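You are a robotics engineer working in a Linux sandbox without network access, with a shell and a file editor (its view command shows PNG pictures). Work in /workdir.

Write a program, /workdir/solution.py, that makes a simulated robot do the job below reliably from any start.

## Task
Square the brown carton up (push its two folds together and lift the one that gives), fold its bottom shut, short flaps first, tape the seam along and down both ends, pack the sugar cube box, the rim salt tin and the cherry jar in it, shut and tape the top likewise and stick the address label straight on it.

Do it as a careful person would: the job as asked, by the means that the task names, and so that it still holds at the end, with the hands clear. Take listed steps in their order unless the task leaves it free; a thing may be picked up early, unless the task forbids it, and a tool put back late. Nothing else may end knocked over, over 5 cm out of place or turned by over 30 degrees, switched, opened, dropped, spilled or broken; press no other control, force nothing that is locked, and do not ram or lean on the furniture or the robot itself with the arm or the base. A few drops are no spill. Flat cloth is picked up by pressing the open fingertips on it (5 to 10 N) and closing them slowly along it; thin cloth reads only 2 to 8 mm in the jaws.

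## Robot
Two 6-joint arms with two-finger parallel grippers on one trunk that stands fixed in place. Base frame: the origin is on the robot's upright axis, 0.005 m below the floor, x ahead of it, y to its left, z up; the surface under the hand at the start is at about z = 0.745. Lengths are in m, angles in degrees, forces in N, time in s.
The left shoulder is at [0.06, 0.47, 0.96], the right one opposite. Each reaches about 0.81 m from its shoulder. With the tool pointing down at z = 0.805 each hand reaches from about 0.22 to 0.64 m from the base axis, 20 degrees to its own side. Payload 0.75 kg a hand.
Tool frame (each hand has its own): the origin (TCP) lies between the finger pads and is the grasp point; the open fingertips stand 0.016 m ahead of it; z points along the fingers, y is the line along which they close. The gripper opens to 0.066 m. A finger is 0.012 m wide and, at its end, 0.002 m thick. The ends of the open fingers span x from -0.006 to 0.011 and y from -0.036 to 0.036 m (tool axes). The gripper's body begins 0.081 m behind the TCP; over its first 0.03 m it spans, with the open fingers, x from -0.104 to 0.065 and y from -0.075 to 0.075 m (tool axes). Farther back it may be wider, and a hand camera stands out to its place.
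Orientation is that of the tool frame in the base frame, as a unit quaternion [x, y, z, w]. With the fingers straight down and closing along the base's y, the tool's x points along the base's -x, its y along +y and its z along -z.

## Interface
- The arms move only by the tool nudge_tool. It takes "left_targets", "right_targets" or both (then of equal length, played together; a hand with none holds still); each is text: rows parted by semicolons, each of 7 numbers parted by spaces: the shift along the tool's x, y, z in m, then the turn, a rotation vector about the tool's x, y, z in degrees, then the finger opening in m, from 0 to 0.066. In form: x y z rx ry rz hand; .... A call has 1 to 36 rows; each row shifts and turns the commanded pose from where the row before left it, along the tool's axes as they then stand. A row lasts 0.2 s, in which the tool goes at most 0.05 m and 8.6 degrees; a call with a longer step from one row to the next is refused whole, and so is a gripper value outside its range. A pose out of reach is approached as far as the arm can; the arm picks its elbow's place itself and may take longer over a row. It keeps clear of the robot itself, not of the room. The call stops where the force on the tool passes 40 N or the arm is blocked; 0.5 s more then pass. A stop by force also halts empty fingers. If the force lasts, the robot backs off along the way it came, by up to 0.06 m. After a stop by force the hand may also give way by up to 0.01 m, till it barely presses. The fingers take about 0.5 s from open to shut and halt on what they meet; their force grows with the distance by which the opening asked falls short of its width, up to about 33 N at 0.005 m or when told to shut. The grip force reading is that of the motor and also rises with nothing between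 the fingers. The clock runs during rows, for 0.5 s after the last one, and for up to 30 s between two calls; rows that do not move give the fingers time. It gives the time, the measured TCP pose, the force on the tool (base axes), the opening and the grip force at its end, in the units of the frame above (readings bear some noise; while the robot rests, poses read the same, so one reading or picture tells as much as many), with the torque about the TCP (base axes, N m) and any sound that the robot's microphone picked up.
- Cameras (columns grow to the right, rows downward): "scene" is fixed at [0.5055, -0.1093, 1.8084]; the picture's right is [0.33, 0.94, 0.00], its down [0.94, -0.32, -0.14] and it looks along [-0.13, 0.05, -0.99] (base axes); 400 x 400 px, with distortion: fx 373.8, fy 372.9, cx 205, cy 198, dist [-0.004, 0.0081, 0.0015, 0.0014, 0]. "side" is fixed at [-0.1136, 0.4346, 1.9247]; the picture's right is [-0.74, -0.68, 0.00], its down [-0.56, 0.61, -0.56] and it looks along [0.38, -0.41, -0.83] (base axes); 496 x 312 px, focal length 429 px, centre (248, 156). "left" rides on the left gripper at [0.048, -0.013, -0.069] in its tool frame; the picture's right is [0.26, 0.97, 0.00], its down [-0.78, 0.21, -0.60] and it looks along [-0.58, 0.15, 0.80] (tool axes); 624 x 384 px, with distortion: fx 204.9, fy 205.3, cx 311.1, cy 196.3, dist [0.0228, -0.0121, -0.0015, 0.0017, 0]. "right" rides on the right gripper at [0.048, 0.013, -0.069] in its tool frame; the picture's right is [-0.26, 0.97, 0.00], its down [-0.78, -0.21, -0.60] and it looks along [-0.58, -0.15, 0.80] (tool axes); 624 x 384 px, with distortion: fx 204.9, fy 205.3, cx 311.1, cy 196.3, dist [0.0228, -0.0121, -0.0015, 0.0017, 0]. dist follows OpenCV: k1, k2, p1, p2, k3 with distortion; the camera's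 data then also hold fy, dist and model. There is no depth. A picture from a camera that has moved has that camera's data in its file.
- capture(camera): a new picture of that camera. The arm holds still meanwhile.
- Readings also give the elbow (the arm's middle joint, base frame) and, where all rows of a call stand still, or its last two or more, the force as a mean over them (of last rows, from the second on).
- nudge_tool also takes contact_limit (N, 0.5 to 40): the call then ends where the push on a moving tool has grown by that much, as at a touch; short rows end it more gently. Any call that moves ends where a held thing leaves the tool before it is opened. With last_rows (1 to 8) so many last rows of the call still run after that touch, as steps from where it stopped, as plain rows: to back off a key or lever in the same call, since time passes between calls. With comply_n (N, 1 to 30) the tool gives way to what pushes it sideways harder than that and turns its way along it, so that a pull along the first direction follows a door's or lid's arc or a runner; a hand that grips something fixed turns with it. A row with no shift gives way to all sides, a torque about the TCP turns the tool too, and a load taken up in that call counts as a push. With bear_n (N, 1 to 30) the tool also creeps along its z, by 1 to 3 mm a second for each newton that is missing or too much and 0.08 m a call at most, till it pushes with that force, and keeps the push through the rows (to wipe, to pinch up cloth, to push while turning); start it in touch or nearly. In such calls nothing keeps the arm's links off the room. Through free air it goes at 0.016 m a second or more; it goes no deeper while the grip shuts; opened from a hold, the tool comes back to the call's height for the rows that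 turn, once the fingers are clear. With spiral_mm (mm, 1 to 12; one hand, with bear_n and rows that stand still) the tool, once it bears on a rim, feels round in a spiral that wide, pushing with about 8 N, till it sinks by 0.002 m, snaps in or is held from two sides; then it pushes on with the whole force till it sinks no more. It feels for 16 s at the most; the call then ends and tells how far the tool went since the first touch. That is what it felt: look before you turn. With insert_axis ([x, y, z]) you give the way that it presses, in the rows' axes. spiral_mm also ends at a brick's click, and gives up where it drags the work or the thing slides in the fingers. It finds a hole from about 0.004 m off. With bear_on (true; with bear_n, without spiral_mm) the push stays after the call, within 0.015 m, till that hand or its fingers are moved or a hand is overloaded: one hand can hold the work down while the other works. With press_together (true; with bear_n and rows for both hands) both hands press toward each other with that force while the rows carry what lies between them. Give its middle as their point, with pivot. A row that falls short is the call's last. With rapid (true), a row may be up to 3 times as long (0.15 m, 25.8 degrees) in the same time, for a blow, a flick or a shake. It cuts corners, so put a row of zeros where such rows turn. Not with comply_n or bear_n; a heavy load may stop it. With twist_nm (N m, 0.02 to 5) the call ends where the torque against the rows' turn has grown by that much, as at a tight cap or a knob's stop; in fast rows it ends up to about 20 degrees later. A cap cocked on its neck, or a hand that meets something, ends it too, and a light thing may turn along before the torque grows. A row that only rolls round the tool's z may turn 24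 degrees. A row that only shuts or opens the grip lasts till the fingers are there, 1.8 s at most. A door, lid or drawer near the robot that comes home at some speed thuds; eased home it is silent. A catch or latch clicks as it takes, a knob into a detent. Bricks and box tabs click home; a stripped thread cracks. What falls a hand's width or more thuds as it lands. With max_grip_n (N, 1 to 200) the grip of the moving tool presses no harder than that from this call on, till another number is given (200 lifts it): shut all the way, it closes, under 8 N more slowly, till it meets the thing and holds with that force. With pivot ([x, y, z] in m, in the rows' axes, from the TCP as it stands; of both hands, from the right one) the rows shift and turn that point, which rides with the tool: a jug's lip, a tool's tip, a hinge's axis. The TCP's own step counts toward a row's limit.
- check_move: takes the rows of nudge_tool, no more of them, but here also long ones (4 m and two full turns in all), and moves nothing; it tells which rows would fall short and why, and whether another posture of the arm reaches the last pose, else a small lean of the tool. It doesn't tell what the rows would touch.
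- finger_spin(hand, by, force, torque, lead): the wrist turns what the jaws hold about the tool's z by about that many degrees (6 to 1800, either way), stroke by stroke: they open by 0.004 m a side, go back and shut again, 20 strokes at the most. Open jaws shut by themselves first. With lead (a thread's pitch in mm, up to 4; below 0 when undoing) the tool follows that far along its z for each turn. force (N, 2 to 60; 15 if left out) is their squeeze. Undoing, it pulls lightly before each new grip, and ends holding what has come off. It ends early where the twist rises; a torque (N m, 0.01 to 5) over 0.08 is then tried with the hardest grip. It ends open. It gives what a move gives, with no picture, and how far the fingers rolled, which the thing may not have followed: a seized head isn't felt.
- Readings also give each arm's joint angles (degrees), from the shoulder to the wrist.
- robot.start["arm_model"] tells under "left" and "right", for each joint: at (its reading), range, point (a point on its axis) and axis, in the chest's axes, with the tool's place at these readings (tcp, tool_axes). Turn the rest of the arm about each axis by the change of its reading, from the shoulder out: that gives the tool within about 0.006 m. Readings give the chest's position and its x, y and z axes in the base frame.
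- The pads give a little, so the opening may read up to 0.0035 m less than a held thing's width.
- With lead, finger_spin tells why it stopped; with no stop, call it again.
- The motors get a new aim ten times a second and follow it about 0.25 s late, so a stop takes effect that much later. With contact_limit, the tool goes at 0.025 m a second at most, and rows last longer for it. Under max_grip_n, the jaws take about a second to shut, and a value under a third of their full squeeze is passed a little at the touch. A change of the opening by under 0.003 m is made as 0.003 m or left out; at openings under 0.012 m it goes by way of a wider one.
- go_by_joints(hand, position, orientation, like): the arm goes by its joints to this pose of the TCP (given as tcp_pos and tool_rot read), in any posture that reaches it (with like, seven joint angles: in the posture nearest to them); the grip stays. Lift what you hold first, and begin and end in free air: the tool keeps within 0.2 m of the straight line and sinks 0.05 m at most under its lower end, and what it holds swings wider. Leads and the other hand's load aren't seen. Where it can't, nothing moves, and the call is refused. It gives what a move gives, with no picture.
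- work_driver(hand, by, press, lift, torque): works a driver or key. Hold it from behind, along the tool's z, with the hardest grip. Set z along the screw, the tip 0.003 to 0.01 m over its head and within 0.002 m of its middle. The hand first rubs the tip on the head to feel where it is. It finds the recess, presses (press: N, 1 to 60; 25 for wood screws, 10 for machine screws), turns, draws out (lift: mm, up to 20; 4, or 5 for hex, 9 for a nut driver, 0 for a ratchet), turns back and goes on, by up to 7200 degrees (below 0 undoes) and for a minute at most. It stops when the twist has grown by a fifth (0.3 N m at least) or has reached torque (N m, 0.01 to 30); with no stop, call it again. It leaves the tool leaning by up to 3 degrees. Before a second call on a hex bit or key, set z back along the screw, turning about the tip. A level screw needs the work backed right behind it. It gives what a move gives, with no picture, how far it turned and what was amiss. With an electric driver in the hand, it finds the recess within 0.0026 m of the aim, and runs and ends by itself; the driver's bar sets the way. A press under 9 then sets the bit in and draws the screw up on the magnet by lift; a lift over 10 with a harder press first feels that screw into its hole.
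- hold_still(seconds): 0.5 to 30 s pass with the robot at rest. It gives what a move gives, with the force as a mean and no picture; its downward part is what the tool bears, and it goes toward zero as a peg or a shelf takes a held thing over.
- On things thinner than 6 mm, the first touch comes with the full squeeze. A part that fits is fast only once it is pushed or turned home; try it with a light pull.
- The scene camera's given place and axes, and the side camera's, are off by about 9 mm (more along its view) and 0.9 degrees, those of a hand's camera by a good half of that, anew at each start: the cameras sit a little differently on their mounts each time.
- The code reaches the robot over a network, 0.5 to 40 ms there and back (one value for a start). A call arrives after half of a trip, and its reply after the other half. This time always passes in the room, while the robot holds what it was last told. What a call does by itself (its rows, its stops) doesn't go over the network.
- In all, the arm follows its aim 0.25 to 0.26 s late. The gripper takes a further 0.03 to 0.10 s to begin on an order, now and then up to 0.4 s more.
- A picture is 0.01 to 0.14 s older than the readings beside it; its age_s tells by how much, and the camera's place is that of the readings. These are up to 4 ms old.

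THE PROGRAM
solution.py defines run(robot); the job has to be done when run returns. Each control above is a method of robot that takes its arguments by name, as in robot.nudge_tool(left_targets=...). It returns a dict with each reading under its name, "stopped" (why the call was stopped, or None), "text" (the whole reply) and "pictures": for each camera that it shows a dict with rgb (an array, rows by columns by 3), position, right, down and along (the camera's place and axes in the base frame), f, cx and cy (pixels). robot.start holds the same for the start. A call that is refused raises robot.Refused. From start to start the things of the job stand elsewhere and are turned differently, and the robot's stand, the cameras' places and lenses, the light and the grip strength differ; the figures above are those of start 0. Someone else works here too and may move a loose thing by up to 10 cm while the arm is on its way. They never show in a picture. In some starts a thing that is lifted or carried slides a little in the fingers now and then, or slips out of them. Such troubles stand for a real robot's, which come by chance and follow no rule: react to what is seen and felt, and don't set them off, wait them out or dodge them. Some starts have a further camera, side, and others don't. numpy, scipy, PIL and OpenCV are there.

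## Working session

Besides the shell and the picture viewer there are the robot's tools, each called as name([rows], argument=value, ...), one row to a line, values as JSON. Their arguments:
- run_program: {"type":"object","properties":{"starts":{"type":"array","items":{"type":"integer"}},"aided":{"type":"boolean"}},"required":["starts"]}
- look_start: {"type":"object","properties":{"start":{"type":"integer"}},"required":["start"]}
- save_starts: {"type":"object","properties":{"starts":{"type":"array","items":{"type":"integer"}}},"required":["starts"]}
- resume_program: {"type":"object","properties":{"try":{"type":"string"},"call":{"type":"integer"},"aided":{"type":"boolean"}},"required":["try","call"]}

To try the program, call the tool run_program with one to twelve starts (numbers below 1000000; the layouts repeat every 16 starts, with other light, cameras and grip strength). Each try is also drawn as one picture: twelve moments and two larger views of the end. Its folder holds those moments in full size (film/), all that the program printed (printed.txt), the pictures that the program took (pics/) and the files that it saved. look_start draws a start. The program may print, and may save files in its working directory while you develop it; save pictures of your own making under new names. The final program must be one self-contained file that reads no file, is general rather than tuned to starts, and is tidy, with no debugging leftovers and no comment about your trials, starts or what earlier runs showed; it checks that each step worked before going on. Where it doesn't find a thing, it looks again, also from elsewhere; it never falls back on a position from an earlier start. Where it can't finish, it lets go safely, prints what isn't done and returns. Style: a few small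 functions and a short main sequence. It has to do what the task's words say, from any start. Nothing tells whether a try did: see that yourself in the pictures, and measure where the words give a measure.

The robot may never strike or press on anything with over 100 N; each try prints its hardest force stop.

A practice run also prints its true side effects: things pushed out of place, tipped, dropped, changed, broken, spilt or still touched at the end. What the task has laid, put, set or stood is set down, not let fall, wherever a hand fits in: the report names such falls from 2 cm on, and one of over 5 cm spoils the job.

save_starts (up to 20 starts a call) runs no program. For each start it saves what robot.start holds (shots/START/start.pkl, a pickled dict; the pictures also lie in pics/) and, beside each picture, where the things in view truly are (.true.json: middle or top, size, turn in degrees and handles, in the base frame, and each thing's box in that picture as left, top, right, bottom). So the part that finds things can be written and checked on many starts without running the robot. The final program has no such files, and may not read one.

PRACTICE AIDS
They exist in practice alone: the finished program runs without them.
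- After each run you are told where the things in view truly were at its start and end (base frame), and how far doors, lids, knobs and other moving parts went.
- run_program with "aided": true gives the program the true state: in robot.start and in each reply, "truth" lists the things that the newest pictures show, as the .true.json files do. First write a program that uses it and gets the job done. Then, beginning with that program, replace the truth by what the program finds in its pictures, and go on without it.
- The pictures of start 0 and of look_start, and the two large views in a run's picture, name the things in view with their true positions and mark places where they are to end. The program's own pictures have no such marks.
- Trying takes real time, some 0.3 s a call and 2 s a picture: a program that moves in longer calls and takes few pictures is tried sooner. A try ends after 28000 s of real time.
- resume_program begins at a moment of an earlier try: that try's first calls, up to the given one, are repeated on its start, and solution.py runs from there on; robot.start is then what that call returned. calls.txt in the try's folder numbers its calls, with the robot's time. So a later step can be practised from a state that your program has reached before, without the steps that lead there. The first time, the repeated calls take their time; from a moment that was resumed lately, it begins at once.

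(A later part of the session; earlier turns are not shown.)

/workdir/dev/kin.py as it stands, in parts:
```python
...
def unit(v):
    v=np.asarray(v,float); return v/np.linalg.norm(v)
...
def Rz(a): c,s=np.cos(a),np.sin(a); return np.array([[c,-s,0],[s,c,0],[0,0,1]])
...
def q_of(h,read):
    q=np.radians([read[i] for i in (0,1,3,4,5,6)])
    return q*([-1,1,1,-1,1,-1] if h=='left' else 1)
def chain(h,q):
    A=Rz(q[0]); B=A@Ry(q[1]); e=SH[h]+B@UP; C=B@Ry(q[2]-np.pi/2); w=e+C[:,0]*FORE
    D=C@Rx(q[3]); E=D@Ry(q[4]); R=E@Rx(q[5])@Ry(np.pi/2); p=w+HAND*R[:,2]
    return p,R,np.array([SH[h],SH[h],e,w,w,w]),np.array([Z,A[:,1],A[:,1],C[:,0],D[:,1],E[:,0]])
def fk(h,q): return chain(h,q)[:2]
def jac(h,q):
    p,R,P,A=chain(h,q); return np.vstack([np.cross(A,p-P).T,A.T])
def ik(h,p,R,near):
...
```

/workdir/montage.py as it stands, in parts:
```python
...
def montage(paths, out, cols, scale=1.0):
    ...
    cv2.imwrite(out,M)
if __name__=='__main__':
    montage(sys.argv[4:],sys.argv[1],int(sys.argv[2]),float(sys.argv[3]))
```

```bash
cd /workdir; cat > dev/an2.py <<'E'
import sys; sys.path.insert(0,'dev')
from kin import *
for H in ('right','left'):
  rows=[]
  for s in (0,4,13):
    st,log,pics=pickle.load(open(f'runs/005_start{s}/cal.pkl','rb'))
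    for h,prev,cmd,o in log:
        if h!=H or prev is None: continue
        q=q_of(h,o[h+'_joint angles']); qc=ik(h,*cmd,q); qp=ik(h,*prev,q)
        if qc is None or qp is None: continue
        rows.append((q,qc,qp,np.array(o[h+'_wrist_force']),np.array(o[h+'_ft_torque'])))
  for r in rows[:24]: print(np.degrees(r[1]-r[2]).round(1),np.degrees(r[1]-r[0]).round(1),r[3],r[4])
  for name in ('pinv','full','wrist','tcp3'):
    A=[];B=[]
    for q,qc,qp,F,T in rows:
        J=jac(H,q); p,R,P,Ax=chain(H,q)
        if name=='pinv': M=np.linalg.pinv(J[:3].T)
        if name=='full': M=np.linalg.inv(J.T)[:3]
        if name=='wrist': M=np.c_[np.linalg.inv(np.cross(Ax,P[3]-P)[:3]),np.zeros((3,3))]
        if name=='tcp3': M=np.c_[np.linalg.inv(J[:3,:3].T),np.zeros((3,3))]
        A.append(np.c_[-M*(qc-q),-M*np.sign(qc-qp),-M]); B.append(F)
    A=np.vstack(A);B=np.hstack(B); c=np.linalg.lstsq(A,B,rcond=1e-6)[0]; print(H,name,c.round(1),np.std(A@c-B),np.std(B))
E
python3 dev/an2.py
```

```text
[  9.1  12.2  -4.1  -1.  -18.3  27. ] [ 0.3 -0.2 -0.4 -0.3 -0.7  0.7] [ -9.4 -11.5  -1.3] [-0.18  0.29 -0.01]
[  8.    3.9  -7.9 -14.7   9.2  11.9] [ 0.3  0.  -1.  -0.6  0.4  0.3] [ -9.  -13.6  -3. ] [ 0.32 -0.12  0.07]
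[ -8.1  -9.3  16.7  17.5 -21.7 -11.6] [-0.4 -2.5  0.6  0.6 -0.7 -0.4] [11.5 13.2 -0.7] [-0.28  0.2  -0.02]
[ -6.7  31.7 -40.9  14.4  29.3  50.1] [-0.1  0.  -1.2  0.4  0.4  0.7] [-18.7 -14.5  -2.1] [ 0.13 -0.36 -0.04]
[-1.3 -2.6  5.1  0.6 -2.7 -0.1] [-0.3 -2.7  0.3  0.5 -0.4  0.2] [18.8 15.3 -2.6] [-0.27  0.24  0.1 ]
[  1.9   9.8 -19.3  -1.5  12.9   5.9] [ 0.2  0.7 -2.5 -0.2  0.9  0.6] [-19.8 -16.3  -2.3] [ 0.19 -0.12 -0.07]
[ -1.5 -43.8  46.2  22.2 -17.9 -50.9] [-0.  -2.5  0.7  0.5  0.  -0.6] [12.  11.5  2.8] [ 0.04 -0.37 -0.23]
[ 1.8 -3.2  6.1  1.8 -5.7  5.9] [ 0.4 -2.2  0.4  0.3 -0.7  0.5] [14.2 10.1  1.3] [-0.2   0.15  0.23]
[  0.    8.6 -13.2  -3.7  10.   -1.3] [ 0.3  0.3 -1.5 -0.2  0.5  0.1] [-11.4 -10.7  -6. ] [ 0.23 -0.13 -0.24]
[ -23.8   -4.9   31.4  -11.8  -15.2 -110.8] [-0.3 -1.9 -0.1  0.  -0.1 -0.2] [14.7  4.5 -3.2] [0.07 0.37 0.03]
[ 1.8 -4.9  2.4  1.1 -3.8  6.3] [ 0.4 -2.1  0.2  0.3 -0.7  0.7] [14.8  2.9 -1.5] [-0.11  0.29  0.22]
[ -3.4  10.3  -7.4  -0.9   4.4 -11.6] [-0.1 -0.1 -0.7 -0.1  0.2 -0.2] [-14.2  -3.2  -1.1] [ 0.07 -0.32 -0.21]
[ -2.3 -14.6   3.5   0.2  14.4  31. ] [-0.2 -2.2  0.5  0.4  0.2  0.5] [13.   4.6 -0.8] [-0.07 -0.36 -0.06]
[ 8.2  5.7 -4.5 -3.  -2.4 12.8] [ 0.8 -0.1 -0.5 -0.2 -0.8  0.9] [-11.8  -5.1  -1.7] [0.02 0.43 0.09]
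[ -8.1  -7.3   4.3   1.4   4.8 -10.3] [-0.2 -1.9  0.7  0.6  0.1 -0.3] [13.8  4.5 -0.4] [-0.1  -0.37 -0.13]
[-25.5  -1.1   1.7   6.9   2.2 -61.2] [-0.7  0.  -0.6  0.7  0.2 -0.9] [-9.3  2.7 -4.2] [-0.25 -0.27 -0.17]
[ 1.3  3.9 -2.3 -3.9 -1.8 -5.1] [ 0.1  0.1 -0.6  0.1 -0.5 -0.5] [-12.4   1.   -0.6] [0.21 0.36 0.06]
[-1.2 -2.7  7.9  3.7 -1.7  4.6] [-0.4 -1.9  0.6  0.6 -0.4  0.3] [13.8 -2.6 -0.6] [0.02 0.3  0.23]
[  47.4   24.9  -39.   -20.7   10.2 -169.4] [ 0.2  0.1 -1.1  0.3  0.3  0.5] [-13.4 -10.3  -3.3] [ 0.11 -0.32  0.  ]
[ 1.2 -3.3  1.3  2.7  0.7  4.6] [ 0.2 -2.2 -0.1  0.4  0.3  0.7] [14.5 10.5 -1.1] [ 0.1  -0.39 -0.01]
[ -2.3  13.3 -13.9  -4.2   3.2   1.6] [-0.2  0.2 -1.6 -0.1  0.4  0.4] [-16.5  -9.9  -4.2] [ 0.29 -0.22 -0.03]
[-14.1 -11.3  22.6  25.3 -29.8 -45.5] [-0.2 -2.5  0.6  0.6 -0.8 -0.4] [17.7  7.7 -1.2] [-0.15  0.3   0.23]
[-0.2 -0.4  0.7 -3.1 -2.6  5.1] [-0.1 -2.4  0.5 -0.1 -0.8  0.3] [17.   5.9 -1.8] [0.02 0.35 0.17]
[-0.1 -0.2  1.4  3.9  1.9 -9.7] [-0.2 -2.2  0.2  0.2 -0.1  0. ] [16.3  6.8 -2.8] [-0.1  -0.12 -0.04]
right pinv [ 44.   70.8 336.2 111.3  85.2  -0.    0.1   0.3   2.3   0.   -0.    0.    0.2   1.6   1.1  -0.4   1.4  -0. ] 3.5132674696225994 9.118653415882882
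right full [ -24.6  121.3  -48.6 -164.1   55.7   26.4    0.4    0.3    2.     1.4    0.1   -0.2    0.6    1.4   -0.5   -0.3    0.    -0.5] 2.9019969754637 9.118653415882882
right wrist [  1.2 120.4 -44.3   0.    0.   -0.    0.2   0.2   2.1   0.    0.    0.   -0.    1.5  -0.4   0.    0.    0. ] 3.1070438890475494 9.118653415882882
right tcp3 [-27.9  53.8  67.7  -0.   -0.    0.    0.   -0.2   2.2   0.    0.    0.    0.1   0.8   0.7   0.    0.    0. ] 4.595997889243842 9.118653415882882
[-36.   37.1 -26.  -45.8 -33.   78.7] [-0.  -0.4 -1.  -0.1  0.5  0.2] [-10.   11.1   0.2] [ 0.   -0.22  0.14]
[  0.4   2.6   0.  -14.3  -6.6  12.5] [ 0.3 -0.3 -1.  -0.9 -0.2  0.5] [-9.1 10.3  1.4] [ 0.07  0.15 -0.24]
[  1.2  -4.3   3.5  15.2   3.7 -15. ] [ 0.3 -2.8  0.4 -0.1  0.3  0.1] [ 10.3 -11.8  -4.8] [-0.13 -0.22  0.21]
[ 15.8  23.5 -43.    0.2  40.6 -93.9] [ 0.1 -0.2 -1.4 -0.4  0.5 -0.7] [-20.8  12.8  -1.2] [ 0.01 -0.26  0.22]
[ -2.3   4.7 -10.1   2.4   2.8  -9.9] [-0.1 -0.3 -1.3  0.   0.3 -0.4] [-0.2  2.2  1.9] [ 0.03  0.23 -0.18]
[  5.5  -8.   19.7 -10.1  -9.5  21.9] [ 0.2 -2.7 -0.2 -0.6  0.2  0. ] [ 21.4 -11.9  -3.2] [ 0.15  0.11 -0.23]
[-6.  -7.4 21.2  5.6 -2.7 63.5] [-0.1 -2.7  0.1  0.  -0.1  0.2] [ 15.3 -10.6  -4.8] [-0.04  0.27 -0.09]
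[-0.5  0.6 -0.8 -2.9  5.4  4.3] [-0.1 -2.1 -0.6 -0.5  0.2  0.2] [-4.9  2.4 -4.5] [ 0.08 -0.25  0.15]
[ -3.6  -1.2   7.2   0.2 -13.7  -2.4] [-0.  -2.4 -0.1 -0.2 -0.2 -0.5] [ 12.9 -10.4  -6.6] [-0.03  0.22 -0.14]
[ -8.3 -13.2 -19.2  38.3   7.3 -44.6] [-0.1 -2.2 -1.   0.4  0.2 -0.1] [ 1.1  0.4 -6.7] [-0.16 -0.14  0.05]
[ -4.6  -4.7  15.8  10.6 -19.5  -5.1] [-0.2 -2.4  0.2  0.6 -0.6 -0.5] [ 11.1 -14.6   0.5] [0.13 0.17 0.  ]
[  4.6   5.4 -14.   -7.2  18.3  10.6] [ 0.2  0.1 -1.3 -0.2  0.7  0.2] [-12.7  12.9  -5.8] [-0.1  -0.21  0.03]
[ 11.   -0.6  13.8 -48.8  -8.6  35.8] [ 0.3 -0.6 -0.1 -0.8  0.3  0.1] [ 3.7 -2.9  4. ] [ 0.04 -0.22  0.23]
[-0.8 -5.  12.8 -4.6 -7.5 -1.2] [-0.2 -2.5  0.5 -0.6 -0.5 -0.2] [12.7 -8.9 -2.2] [ 0.06  0.11 -0.31]
[  3.7   6.7 -12.2   0.4  11.1   3.2] [ 0.1  0.  -1.3 -0.2  0.5  0.1] [-12.5   7.9  -1.5] [-0.04 -0.11  0.23]
[ -5.4 -13.7   2.7  16.4   0.6 -56.8] [-0.4 -2.1 -0.6  0.3  0.4 -0.8] [ 7.6 -5.6 -3.2] [-0.19 -0.18  0.22]
[ 5.4 -0.9  0.1 -4.3  7.6  1.8] [ 0.2 -2.3 -0.4 -0.7  0.4  0.2] [ 0.9 -1.9 -6.1] [ 0.04 -0.2   0.2 ]
[-7.5 -2.1  1.9 10.2 -9.  -6.4] [-0.5 -2.1 -0.2  0.5 -0.4 -0.6] [ 12.9 -10.2   2. ] [ 0.07  0.21 -0.15]
[ -9.5  37.8 -37.1 -27.6   8.4 -44.1] [-0.2 -0.2 -1.3 -0.8  0.1 -0.7] [-14.4  18.3  -1.1] [ 0.03 -0.21  0.26]
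[-1.  -5.5  8.   1.6 -2.7  1. ] [-0.2 -3.3  0.8 -0.3 -0.6  0.1] [ 15.5 -17.6  -0.3] [ 0.04  0.2  -0.25]
[ 3.6  7.5 -9.4 -2.4 11.6  2.7] [ 0.1 -0.  -1.8 -0.6  0.5 -0.3] [-15.6  16.5  -1.2] [ 0.02 -0.22  0.23]
[18.9  6.4 -3.1  8.  -4.6 73. ] [ 0.1 -0.6 -0.8 -0.4 -0.1  0.4] [-21.1  11.1   1.7] [ 0.12  0.03 -0.12]
[-2.3 -7.4 11.5 -1.7 -6.   4.8] [-0.2 -3.  -0.1 -0.4 -0.2 -0.3] [ 20.5 -11.8  -3.4] [ 0.14  0.09 -0.23]
[-0.3  1.9 -1.9 -0.2 -0.4 -1.2] [-0.2 -0.9 -0.9 -0.5  0.1 -0.4] [-6.   4.7  1.1] [ 0.13  0.12 -0.3 ]
left pinv [197.7 140.7 238.3 440.2 111.   -0.    0.5  -0.5   3.3  -0.4  -0.7  -0.   -0.3   2.3   2.    2.7  -1.    0. ] 5.203826985718561 10.955347075261896
left full [ 26.  104.4  -4.4  31.3  51.9 -38.5   0.1   0.3   0.8   0.2  -0.2   0.    0.3   1.5  -0.4   0.1  -0.4  -0.1] 4.193404625280411 10.955347075261896
left wrist [ 27.8 101.8   3.5   0.   -0.   -0.    0.1   0.4   0.8   0.    0.    0.   -0.    1.8  -0.    0.    0.    0. ] 4.2800647149609095 10.955347075261896
left tcp3 [25.9 78.4 23.7 -0.  -0.  -0.   0.5  0.3  1.9  0.   0.   0.   0.   1.2 -0.2  0.   0.   0. ] 5.191370565083518 10.955347075261896
```

```bash
cd /workdir; cat > dev/vis0.py <<'E'
from scipy.ndimage import map_coordinates
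from scipy.optimize import least_squares
class Cam:
    def __init__(s,d):
        s.rgb=d['rgb']; s.p=np.array(d['position'],float)
        s.R=Rot.from_matrix(np.column_stack([d['right'],d['down'],d['along']])).as_matrix()
        s.f=np.array([d['f'],d.get('fy',d['f'])]); s.c=np.array([d['cx'],d['cy']],float); s.k=np.array(d.get('dist',np.zeros(5)),float)
    def proj(s,P,p=None,R=None):
        c=(np.asarray(P)-(s.p if p is None else p))@(s.R if R is None else R); z=np.maximum(c[...,2],1e-3)
        x,y=c[...,0]/z,c[...,1]/z; r=np.minimum(x*x+y*y,4); k=s.k; g=1+k[0]*r+k[1]*r*r+k[4]*r**3
        return np.stack([x*g+2*k[2]*x*y+k[3]*(r+2*x*x),y*g+k[2]*(r+2*y*y)+2*k[3]*x*y],-1)*s.f+s.c-.5
def sample(im,uv): return map_coordinates(im,[uv[...,1],uv[...,0]],order=1,mode='constant',cval=np.nan)
def flat_outline(T):
    c=np.array(T['brown carton']['centre']); 
    ax=[np.array(t['axis']) for n,t in T.items() if 'axis' in t]
    # yaw from part centres
    loc={'back wall':(.17,0),'left wall':(-.035,0),'back top flap':(.17,.0987),'back bottom flap':(.17,-.0987),'front top flap':(0,.0987),'front bottom flap':(0,-.0987),'left top flap':(-.035,.0945),'left bottom flap':(-.035,-.0945)}
    a=np.array([0j]+[complex(*v) for n,v in loc.items() if 'brown carton '+n in T]); b=np.array([complex(*c[:2])]+[complex(*T['brown carton '+n]['centre'][:2]) for n in loc if 'brown carton '+n in T])
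    r=np.sum((b-b.mean())*np.conj(a-a.mean())); r/=abs(r); o=b.mean()-r*a.mean()
    return np.array([o.real,o.imag,c[2]-.0016]),Rz(np.angle(r))
E
cat > dev/an3.py <<'E'
import sys,json,glob; sys.path.insert(0,'dev')
from kin import *
exec(open('dev/vis0.py').read())
for s in range(16):
    T={}
    for f in glob.glob(f'/workdir/shots/{s}/pics/*.true.json'):
        for t in json.load(open(f))['things']: T[t['name']]=t
    o,R=flat_outline(T); d=pickle.load(open(f'shots/{s}/start.pkl','rb'))
    out=''
    for n in ('scene','side','right','left'):
        c=Cam(d['pictures'][n]); im=c.rgb.astype(float)
        g=lambda P:np.nanmedian([v for v in np.stack([sample(im[...,k],c.proj(P)) for k in range(3)],-1) if v[0]>85] or [[0,0,1]],0)
        a=g(o+np.array([[u,v,.01] for u in np.linspace(-.1,.27,12) for v in np.linspace(-.12,.12,8)])@R.T)
        b=g(o+np.array([[u,v,0] for u in np.linspace(-.3,.3,22) for v in (.16,.18)]+[[u,v,0] for u in (-.15,-.2,-.3,.32) for v in np.linspace(-.1,.1,9)])@R.T)
        out+=' | %s %s %.2f %.2f T %s %.2f %.2f'%(n[:2],a.astype(int),np.log(a[0]/a[1]),np.log(a[1]/a[2]),int(b[0]),np.log(b[0]/b[1]),np.log(b[1]/b[2]))
    print(s,out, d['pictures']['scene'].get('dist')[:2],d['pictures']['left'].get('dist')[:2],d['pictures']['left']['cx'])
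E
python3 dev/an3.py 2>&1 | grep -v Warn
```

```text
0  | sc [166 130  88] 0.24 0.39 T 234 0.09 0.18 | si [173 138  94] 0.23 0.38 T 229 0.09 0.18 | ri [182 143  98] 0.25 0.37 T 237 0.11 0.17 | le [157 130  89] 0.19 0.38 T 221 0.03 0.14 [-0.004   0.0081] [ 0.0228 -0.0121] 311.1
1  | sc [145 110  71] 0.27 0.44 T 196 0.10 0.22 | si [149 119  81] 0.22 0.39 T 197 0.06 0.18 | ri [163 128  84] 0.25 0.41 T 217 0.09 0.20 | le [143 109  70] 0.27 0.44 T 212 0.11 0.20 [-0.004   0.0081] [ 0.0228 -0.0121] 311.1
2  | sc [145 113  74] 0.25 0.42 T 200 0.08 0.22 | si [154 116  77] 0.28 0.41 T 221 0.10 0.19 | ri [149 115  74] 0.25 0.44 T 204 0.09 0.21 | le [171 132  86] 0.25 0.43 T 227 0.09 0.21 [-0.004   0.0081] [ 0.0228 -0.0121] 311.1
3  | sc [143 115  82] 0.22 0.34 T 202 0.07 0.18 | si [168 137  92] 0.20 0.40 T 224 0.04 0.19 | ri [173 135  91] 0.25 0.39 T 236 0.09 0.19 | le [162 124  82] 0.27 0.40 T 232 0.09 0.19 [-0.004   0.0081] [ 0.0228 -0.0121] 311.1
4  | sc [142 104  68] 0.31 0.43 T 203 0.13 0.21 | si [145 107  70] 0.30 0.43 T 207 0.12 0.23 | ri [147 111  74] 0.28 0.41 T 208 0.12 0.20 | le [157 119  80] 0.27 0.40 T 213 0.11 0.19 [-0.004   0.0081] [ 0.0228 -0.0121] 311.1
5  | sc [163 127  86] 0.24 0.39 T 218 0.07 0.16 | si [187 140  89] 0.29 0.46 T 244 0.13 0.23 | ri [184 146  98] 0.23 0.40 T 234 0.06 0.19 | le [177 137  90] 0.25 0.42 T 253 0.02 0.16 [-0.004   0.0081] [ 0.0228 -0.0121] 311.1
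6  | sc [160 123  82] 0.26 0.40 T 202 0.10 0.18 | si [176 137  91] 0.25 0.40 T 221 0.10 0.19 | ri [172 138  93] 0.22 0.39 T 195 0.08 0.19 | le [149 113  74] 0.27 0.42 T 197 0.11 0.21 [-0.004   0.0081] [ 0.0228 -0.0121] 311.1
7  | sc [133 103  69] 0.26 0.40 T 174 0.09 0.18 | si [149 117  78] 0.25 0.40 T 198 0.08 0.19 | ri [166 138  96] 0.18 0.36 T 215 0.01 0.15 | le [146 117  79] 0.22 0.39 T 192 0.06 0.20 [-0.004   0.0081] [ 0.0228 -0.0121] 311.1
8  | sc [172 131  79] 0.27 0.50 T 224 0.12 0.26 | si [139 106  65] 0.28 0.48 T 191 0.09 0.25 | ri [187 142  85] 0.28 0.51 T 242 0.12 0.28 | le [124  95  60] 0.27 0.46 T 191 0.09 0.21 [-0.004   0.0081] [ 0.0228 -0.0121] 311.1
9  | sc [164 127  86] 0.25 0.38 T 210 0.10 0.18 | si [186 147 100] 0.24 0.38 T 247 0.08 0.17 | ri [153 127  88] 0.19 0.37 T 198 0.04 0.16 | le [180 148 106] 0.19 0.33 T 209 0.05 0.16 [-0.004   0.0081] [ 0.0228 -0.0121] 311.1
10  | sc [117  91  62] 0.25 0.38 T 179 0.07 0.18 | si [115  90  61] 0.25 0.39 T 156 0.07 0.17 | ri [153 119  79] 0.25 0.41 T 215 0.08 0.20 | le [117  93  63] 0.23 0.40 T 185 0.04 0.15 [-0.004   0.0081] [ 0.0228 -0.0121] 311.1
11  | sc [146 114  75] 0.24 0.41 T 172 0.13 0.31 | si [204 145  88] 0.34 0.50 T 254 0.08 0.27 | ri [169 140  93] 0.19 0.41 T 236 0.01 0.19 | le [181 143  92] 0.24 0.44 T 253 0.05 0.20 [-0.004   0.0081] [ 0.0228 -0.0121] 311.1
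12  | sc [175 129  83] 0.30 0.44 T 231 0.13 0.23 | si [183 140  89] 0.27 0.45 T 244 0.09 0.22 | ri [216 168 110] 0.25 0.43 T 254 0.01 0.20 | le [185 144  93] 0.25 0.44 T 240 0.07 0.20 [-0.004   0.0081] [ 0.0228 -0.0121] 311.1
13  | sc [109  79  51] 0.31 0.43 T 157 0.13 0.22 | si [149 107  67] 0.33 0.46 T 202 0.15 0.24 | ri [127 110  78] 0.15 0.34 T 182 -0.02 0.14 | le [124  99  66] 0.23 0.40 T 181 0.06 0.17 [-0.004   0.0081] [ 0.0228 -0.0121] 311.1
14  | sc [183 139  87] 0.27 0.46 T 251 0.10 0.24 | si [184 130  78] 0.35 0.51 T 254 0.16 0.27 | ri [173 134  86] 0.26 0.44 T 200 0.16 0.27 | le [157 124  81] 0.24 0.42 T 223 0.05 0.20 [-0.004   0.0081] [ 0.0228 -0.0121] 311.1
15  | sc [146 113  79] 0.25 0.36 T 211 0.08 0.15 | si [157 121  85] 0.26 0.36 T 228 0.09 0.16 | ri [154 118  80] 0.27 0.38 T 197 0.10 0.20 | le [156 121  84] 0.25 0.36 T 225 0.08 0.17 [-0.004   0.0081] [ 0.0228 -0.0121] 311.1
```

```bash
cd /workdir; cat > dev/an4.py <<'E'
import sys,json,glob; sys.path.insert(0,'dev')
from kin import *
exec(open('dev/vis0.py').read())
def truth(s):
    T={}
    for f in glob.glob(f'/workdir/shots/{s}/pics/*.true.json'):
        for t in json.load(open(f))['things']: T[t['name']]=t
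    return T
def score(rgb):
    im=cv2.GaussianBlur(rgb.astype(np.float32),(0,0),.8)+1
    w=np.log(im[...,0]/im[...,2]); V=im[...,1]
    tab=V>.85*np.percentile(V,95); w0=np.median(w[tab&(im[...,0]<250)]) if (tab&(im[...,0]<250)).sum()>500 else np.median(w[tab])
    dark=cv2.dilate((V<.36*np.median(V[tab])).astype(np.uint8),np.ones((5,5)))>0
    dark=cv2.dilate(cv2.morphologyEx((V<.36*np.median(V[tab])).astype(np.uint8),cv2.MORPH_OPEN,np.ones((9,9))),np.ones((7,7)))>0
    S=(w-w0)/.38; S[dark]=np.nan
    return S
# edges: list of (a,b,outward)
def edges(campos):
    E=[]
    def add(a,b,n,zlo,zhi):
        a,b,n=np.array(a),np.array(b),np.array(n)
        z=zlo if (campos[:2]-a)@n>0 else zhi
        for t in np.linspace(.06,.94,int(np.linalg.norm(a-b)/.008)): E.append((np.r_[a+t*(b-a),z],np.r_[n,0],np.r_[unit(b-a),0]))
    add([-.12,-.138],[-.12,.138],[-1,0],0,.007)
    add([.29,-.138],[.29,.138],[1,0],.006,.013)
    for s in (1,-1):
        add([-.12,s*.142],[.045,s*.142],[0,s],0,.0035)
        add([.125,s*.142],[.29,s*.142],[0,s],.009,.013)
    return [np.array(x) for x in zip(*E)]
def fit(c,o,R,draw=None):
    S=score(c.rgb); P,N,Tn=edges((c.p-o)@R); P=o+P@R.T; N=N@R.T; Tn=Tn@R.T; x=np.zeros(6)
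    pose=lambda x:(c.p+x[:3],Rot.from_rotvec(x[3:]).as_matrix()@c.R)
    for w in (30,20,10,5,4):
        uv=c.proj(P,*pose(x)); t=c.proj(P+Tn*.001,*pose(x))-uv; n=np.c_[t[:,1],-t[:,0]]; n/=np.linalg.norm(n,axis=1)[:,None]; n*=np.sign(np.sum(n*(c.proj(P+N*.001,*pose(x))-uv),1))[:,None]
        k=np.arange(-w-3,w+3.1,.5); pr=np.clip(sample(S,uv[:,None]+n[:,None]*k[None,:,None]),-.1,1.1)
        ker=np.r_[np.ones(6),0,-np.ones(6)]/6; g=np.array([np.correlate(p,ker,'valid') for p in pr]); g=np.nan_to_num(g)
        i=g.argmax(1); ok=g.max(1)>.5; tgt=uv+n*k[6:-6][i][:,None]
        f=lambda x:np.r_[np.sum((c.proj(P[ok],*pose(x))-tgt[ok])*n[ok],1),x[:3]/.02*w/8,x[3:]/.08*w/8]
        r=least_squares(f,x,loss='cauchy',f_scale=max(.7,w/6)); x=r.x
    cov=np.linalg.inv(r.jac.T@r.jac)
    if draw is not None:
        im=c.rgb[...,::-1].copy()
        for u in c.proj(P): cv2.circle(im,tuple(np.clip(u,-9,999).round().astype(int)),1,(255,0,0),-1)
        for u in c.proj(P[ok],*pose(x)): cv2.circle(im,tuple(u.round().astype(int)),1,(0,0,255),-1)
        draw.append(im)
    return x,np.sqrt(np.diag(cov)),ok.sum(),np.median(np.abs(r.fun)),(P[ok],tgt[ok],n[ok])
if __name__=='__main__':
  out={}
  for s in (0,4,13):
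    st,log,pics=pickle.load(open(f'runs/005_start{s}/cal.pkl','rb')); o,R=flat_outline(truth(s)); ims=[]; out[s]=[]
    for it in pics:
        h=it[0]
        if h=='scene': continue
        c=Cam(it[2]); x,sd,n,res,m=fit(c,o,R,ims); q=q_of(h,it[1][h+'_joint angles']); p,Rt=fk(h,q)
        dp=x[:3]+np.cross(x[3:],p-c.p); c.rgb=None
        if res<.6 and n>40: out[s].append((h,it[1],c,m,it[3],x,sd))
        if sd[3:].max()<.006 and res<.6: print(s,h,np.degrees(q).round(0),'tcp mm',(dp*1e3).round(0),'base deg',np.degrees(x[3:]).round(1),'tool deg',np.degrees(Rt.T@x[3:]).round(1),n,'%.2f'%res)
  pickle.dump(out,open('tmp/calm.pkl','wb'))
  sys.path.insert(0,'.'); from montage import montage; montage(ims[2::6][:9],'tmp/m.png',3,.75)
E
python3 dev/an4.py 2>&1 | grep -v Warn
```

```text
0 right [ 46.  11. 103.   2.  49.  65.] tcp mm [-8. -6.  8.] base deg [ 0.8  2.5 -0.6] tool deg [0.1 2.3 1.3] 91 0.26
0 right [ 13.  -5. 117.  22.  76.  -8.] tcp mm [ 2. -4. 13.] base deg [ 2.5  0.7 -0.3] tool deg [-2.6 -0.  -0. ] 104 0.04
0 right [19. 19. 98. 33. 59. 76.] tcp mm [-9. -6. 17.] base deg [ 3.6 -0.8 -0.2] tool deg [-1.8  3.2 -0.3] 114 0.17
0 left [-43.   9. 109. -59.  41.   7.] tcp mm [ 1.  8. -6.] base deg [-0.9  1.7 -0.7] tool deg [ 1.2  1.4 -0.8] 131 0.03
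0 left [-62.  31.  67.  12.  82.  19.] tcp mm [ 9. 14. -3.] base deg [0.8 1.7 0.4] tool deg [ 1.6  1.1 -0.1] 119 0.24
0 left [-34.  47.  53. -50.  85. -35.] tcp mm [-0. 11.  1.] base deg [-0.5  1.5 -1.1] tool deg [-0.1  1.9  0. ] 114 0.05
0 left [-57.  35.  65. -23.  48. -14.] tcp mm [ 3.  8. -9.] base deg [ 0.4  1.4 -0. ] tool deg [ 0.2  1.2 -0.8] 97 0.12
4 right [26. 23. 92. 32. 57. 84.] tcp mm [-10.  -3.   1.] base deg [ 0.1 -0.8  1.8] tool deg [ 0.1  0.1 -1.9] 118 0.33
4 right [ 24.  36.  63.  27. 106.  75.] tcp mm [-11.  -8.   4.] base deg [ 0.8 -0.8  2. ] tool deg [ 0.1 -0.5 -2.2] 107 0.31
4 left [-64.  27.  90.  -3.  42.   5.] tcp mm [ 3.  5. -0.] base deg [-2.6  3.7  2.7] tool deg [ 3.2 -1.  -4. ] 104 0.03
13 left [-30.  26. 106. -70.  53.  71.] tcp mm [ 3. -1.  1.] base deg [-1.   1.9  2.5] tool deg [ 0.4 -1.6 -2.8] 137 0.01
13 left [-25.  33.  91. -56.  72.  39.] tcp mm [2. 0. 3.] base deg [-0.8  1.8  2. ] tool deg [ 1.4 -1.1 -2.2] 133 0.03
```

View /workdir/tmp/m.png

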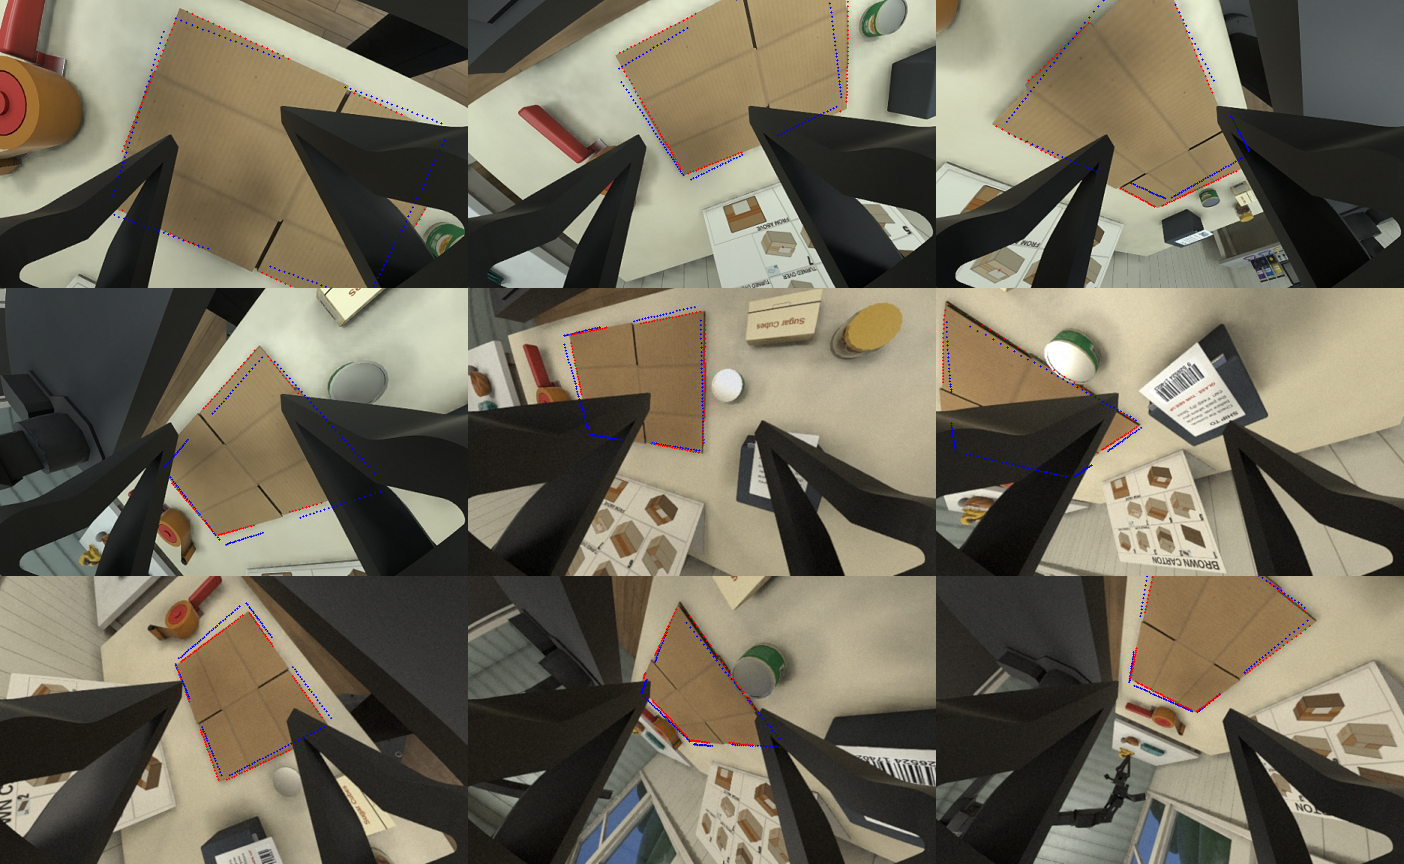

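```bash
cd /workdir; cat > dev/an5.py <<'E'
import sys,json,glob; sys.path.insert(0,'dev')
from kin import *
exec(open('dev/vis0.py').read())
D=pickle.load(open('tmp/calm.pkl','rb'))
def grav(h,q):
    p,R,P,A=chain(h,q); e,w=P[2],P[3]
    M=[(.79,P[0]+.75*(e-P[0]),2),(.32,e+.35*(w-e),3),(.41,e+.83*(w-e),4),(.12,w+.045*R[:,2],5),(.55,w+.095*R[:,2]-.012*R[:,0],6)]
    return np.array([sum(m*9.81*np.cross(c-P[j],-Z)@A[j] for m,c,n in M if j<n) for j in range(6)])
for s in D:
  for H in ('right','left'):
    L=[]
    for h,o,c,m,cmd,x,sd in D[s]:
        if h!=H: continue
        q=q_of(h,o[h+'_joint angles']); p,R=fk(h,q); qc=ik(h,*cmd,q)
        L.append((q,R.T@(c.p-p),R.T@c.R,c,m,grav(h,q),np.zeros(6) if qc is None else np.clip(qc-q+np.radians([0,1.2,.3,0,0,0]),-.005,.005)/.005))
    def res(x,split=False):
        out=[]
        for q,t,Rc,c,(P,tg,n),g,d in L:
            p,R=fk(H,q+x[:6]+x[12:18]*g+x[18:24]*np.tanh(g/.02)+x[24:30]*d)
            out.append(np.sum((c.proj(P,p+x[30:33]+R@(t+x[6:9]),R@Rot.from_rotvec(x[9:12]).as_matrix()@Rc)-tg)*n,1))
        return out if split else np.hstack(out)
    for name,on in (('off',[1,1,0,0,0,0]),('flex',[1,1,1,0,0,0]),('back',[1,1,1,1,0,0]),('dir',[1,1,1,1,1,0]),('base',[1,1,1,1,1,1])):
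        sd=np.r_[[.03]*6,[.004]*3,[.008]*3,np.array([0,.005,.005,.03,.03,.1])*on[2],np.array([0,0,0,1,1,1])*.01*on[3],[.01*on[4]]*6,[.01*on[5]]*3]; m=sd>0
        def f(y):
            x=np.zeros(33); x[m]=y*sd[m]; return np.r_[res(x),y]
        r=least_squares(f,np.zeros(m.sum()),loss='soft_l1',max_nfev=15); r=least_squares(f,r.x,loss='cauchy',max_nfev=10); x=np.zeros(33); x[m]=r.x*sd[m]
        d=lambda a:np.degrees(a).round(2)
        print(s,H,name,'med %.2f p80 %.2f'%tuple(np.percentile(np.abs(r.fun),[50,80])),'off',d(x[:6]),*(['cam',(x[6:9]*1e3).round(1),d(x[9:12]),'flex',d(x[13:18]),'back',d(x[21:24]),'dir',d(x[24:30]),(x[30:]*1e3).round(1)] if name in('back','dir') else []))
E
python3 dev/an5.py 2>&1 | grep -v Warn
```

```text
0 right off med 0.47 p80 1.10 off [-1.19 -0.06 -0.12  3.36  0.35 -1.88]
0 right flex med 0.41 p80 1.07 off [-1.19  0.09  0.1   3.34  0.37 -1.86]
0 right back med 0.43 p80 1.07 off [-1.21 -0.02  0.13  3.33  0.4  -1.87] cam [  3.5  -4.7 -10.3] [ 0.84  0.42 -0.05] flex [ 0.02 -0.12 -0.57  0.17 -8.35] back [ 0.04 -0.03  0.22] dir [0. 0. 0. 0. 0. 0.] [0. 0. 0.]
0 right dir med 0.43 p80 1.06 off [-1.22 -0.02  0.08  3.34  0.43 -1.85] cam [  3.6  -4.8 -10.2] [ 0.82  0.41 -0.06] flex [ 0.03 -0.11 -0.36  0.11 -6.48] back [ 0.03 -0.03  0.15] dir [ 0.01 -0.01 -0.01  0.03 -0.03 -0.04] [0. 0. 0.]
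0 right base med 0.39 p80 1.04 off [-1.08  0.59 -0.21  3.4   0.47 -1.74]
0 left off med 0.43 p80 1.22 off [ 0.8  -0.28  0.15 -0.88  1.84  0.53]
0 left flex med 0.39 p80 1.20 off [ 0.81  0.26  0.5  -0.91  2.    0.57]
0 left back med 0.38 p80 1.18 off [ 0.82  0.06  0.52 -0.97  1.95  0.54] cam [0.5 5.9 3.5] [-0.02 -0.03  0.01] flex [-0.02 -0.18 -0.13  0.14  4.97] back [ 0.08  0.02 -0.16] dir [0. 0. 0. 0. 0. 0.] [0. 0. 0.]
0 left dir med 0.39 p80 1.07 off [ 0.9  -0.18  0.94 -1.03  2.07  0.71] cam [0.4 6.1 4.1] [-0.03 -0.06  0.02] flex [-0.   -0.3   0.02  0.1  12.63] back [ 0.11  0.03 -0.29] dir [ 0.07 -0.02  0.01  0.08  0.06 -0.14] [0. 0. 0.]
0 left base med 0.31 p80 0.88 off [ 0.25 -1.57  1.97 -1.1   2.    0.18]
4 right off med 0.51 p80 1.37 off [-0.32  0.37 -0.71  0.27  1.69 -1.27]
4 right flex med 0.42 p80 1.28 off [-0.28  1.48 -0.99  0.29  1.57 -1.3 ]
4 right back med 0.42 p80 1.27 off [-0.28  1.5  -1.02  0.3   1.57 -1.3 ] cam [ 2.  -2.9 -1.3] [ 0.29 -0.4  -0.04] flex [-0.08  0.   -0.96 -0.83  3.61] back [ 0.02 -0.01 -0.24] dir [0. 0. 0. 0. 0. 0.] [0. 0. 0.]
4 right dir med 0.44 p80 1.18 off [-0.31  1.64 -1.07  0.32  1.56 -1.36] cam [ 1.9 -2.9 -2.1] [ 0.3  -0.38 -0.02] flex [-0.09  0.01 -0.93 -1.2  -0.52] back [ 0.03  0.02 -0.13] dir [ 0.08 -0.02 -0.03  0.03 -0.04  0.01] [0. 0. 0.]
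4 right base med 0.39 p80 1.14 off [-0.07  0.99 -0.48  0.46  1.49 -1.18]
4 left off med 0.45 p80 1.49 off [ 1.58 -0.81  0.34 -5.15  0.1   1.27]
4 left flex med 0.42 p80 1.28 off [ 1.66 -1.38  1.41 -5.45  0.12  1.23]
4 left back med 0.40 p80 1.28 off [ 1.66 -1.27  1.3  -5.44  0.13  1.19] cam [2.1 2.8 6.5] [-0.09  0.16  0.1 ] flex [  0.04  -0.23   0.63  -0.26 -11.55] back [ 0.03 -0.    0.29] dir [0. 0. 0. 0. 0. 0.] [0. 0. 0.]
4 left dir med 0.38 p80 1.27 off [ 1.66 -1.29  1.27 -5.4   0.13  1.2 ] cam [1.9 2.7 6.3] [-0.09  0.18  0.08] flex [  0.04  -0.22   0.56  -0.25 -13.95] back [0.11 0.   0.35] dir [ 0.    0.03  0.04  0.1   0.03 -0.03] [0. 0. 0.]
4 left base med 0.32 p80 0.98 off [ 1.72 -0.64  0.55 -5.36  0.32  1.18]
13 right off med 0.48 p80 1.36 off [ 1.25 -0.25  0.19 -3.48 -0.21 -1.92]
13 right flex med 0.47 p80 1.23 off [ 1.27  0.54  0.14 -3.5  -0.37 -1.95]
13 right back med 0.46 p80 1.26 off [ 1.24  0.35  0.21 -3.51 -0.38 -1.95] cam [-1.9  4.7  2.7] [-0.46 -0.24 -0.11] flex [-0.02 -0.05 -0.97 -0.51 10.02] back [ 0.05 -0.02 -0.46] dir [0. 0. 0. 0. 0. 0.] [0. 0. 0.]
13 right dir med 0.43 p80 1.17 off [ 1.33  0.28  0.39 -3.52 -0.33 -1.84] cam [-2.3  4.8  3.2] [-0.44 -0.23 -0.14] flex [-0.01 -0.12 -0.83 -0.24  3.74] back [ 0.06 -0.04 -0.24] dir [ 0.06 -0.01  0.    0.03  0.06  0.07] [0. 0. 0.]
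13 right base med 0.44 p80 1.01 off [ 1.23  1.24 -0.14 -3.51 -0.33 -1.91]
13 left off med 0.50 p80 1.14 off [ 0.65 -0.56  0.23 -1.72  0.25 -1.41]
13 left flex med 0.42 p80 1.00 off [ 0.76 -0.29  1.25 -1.9   0.52 -1.29]
13 left back med 0.40 p80 1.00 off [ 0.76 -0.4   1.27 -1.87  0.49 -1.23] cam [0.1 0.9 5.5] [-0.1   0.38 -0.12] flex [-0.01 -0.38  0.43  0.35 -0.47] back [-0.07 -0.04  0.17] dir [0. 0. 0. 0. 0. 0.] [0. 0. 0.]
13 left dir med 0.39 p80 0.97 off [ 0.81 -0.61  1.47 -1.88  0.56 -1.15] cam [-0.3  0.9  6.2] [-0.08  0.4  -0.16] flex [ 0.01 -0.43  0.34  0.36  2.68] back [-0.05 -0.02  0.11] dir [-0.04 -0.01  0.01 -0.08  0.   -0.08] [0. 0. 0.]
13 left base med 0.33 p80 0.84 off [ 0.57 -1.13  1.35 -1.89  0.36 -1.5 ]
```

```bash
cd /workdir; cat > dev/an6.py <<'E'
import sys; sys.path.insert(0,'dev')
from kin import *
def grav(h,q):
    p,R,P,A=chain(h,q); e,w=P[2],P[3]
    M=[(.79,P[0]+.75*(e-P[0]),2),(.32,e+.35*(w-e),3),(.41,e+.83*(w-e),4),(.12,w+.045*R[:,2],5),(.55,w+.095*R[:,2]-.012*R[:,0],6)]
    return np.array([sum(m*9.81*np.cross(c-P[j],-Z)@A[j] for m,c,n in M if j<n) for j in range(6)])
for H in ('right','left'):
  for s in (0,4,13):
    st,log,pics=pickle.load(open(f'runs/005_start{s}/cal.pkl','rb')); rows=[]
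    for (h0,prev,c0,o0),(h,pv,cmd,o) in zip(log,log[1:]):
        if h!=H or pv is not None or prev is None or not np.allclose(c0[0],cmd[0]): continue
        q=q_of(h,o[h+'_joint angles']); qc=ik(h,*cmd,q); qp=ik(h,*prev,q)
        if qc is None or qp is None: continue
        rows.append((np.degrees(qc-q),np.degrees(qc-qp),grav(h,q)))
    E,D,G=map(np.array,zip(*rows)); out=''
    for j in range(6):
        m=np.abs(D[:,j])>[1,3,2,1,1,1][j]; A=np.c_[np.sign(D[:,j]),G[:,j]][m]; c=np.linalg.lstsq(A,E[m,j],rcond=1e-3)[0]
        out+=' | %.2f %.3f (%.2f)'%(*c,np.std(A@c-E[m,j]))
    print(H,s,out)
E
python3 dev/an6.py
```

```text
right 0  | 0.18 0.000 (0.12) | 1.14 -0.201 (0.36) | 0.62 -0.122 (0.36) | 0.15 -0.833 (0.12) | 0.21 -0.547 (0.17) | 0.22 -0.200 (0.22)
right 4  | 0.17 0.000 (0.07) | 1.04 -0.187 (0.40) | 0.58 -0.157 (0.44) | 0.15 -0.702 (0.16) | 0.31 -0.647 (0.26) | 0.13 -2.871 (0.17)
right 13  | 0.17 0.000 (0.11) | 0.95 -0.218 (0.22) | 0.47 -0.133 (0.24) | 0.15 -0.403 (0.12) | 0.22 -0.139 (0.18) | 0.19 -2.785 (0.17)
left 0  | 0.15 0.000 (0.11) | 1.11 -0.203 (0.22) | 0.39 -0.117 (0.40) | 0.12 -0.691 (0.21) | 0.27 -0.037 (0.26) | 0.14 2.420 (0.27)
left 4  | 0.13 0.000 (0.10) | 1.21 -0.195 (0.15) | 0.37 -0.101 (0.23) | 0.31 -0.937 (0.24) | 0.21 -0.478 (0.16) | 0.20 -1.563 (0.28)
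left 13  | 0.15 0.000 (0.07) | 1.17 -0.184 (0.28) | 0.43 -0.127 (0.50) | 0.15 -0.899 (0.20) | 0.24 -0.147 (0.29) | 0.07 -2.220 (0.25)
```

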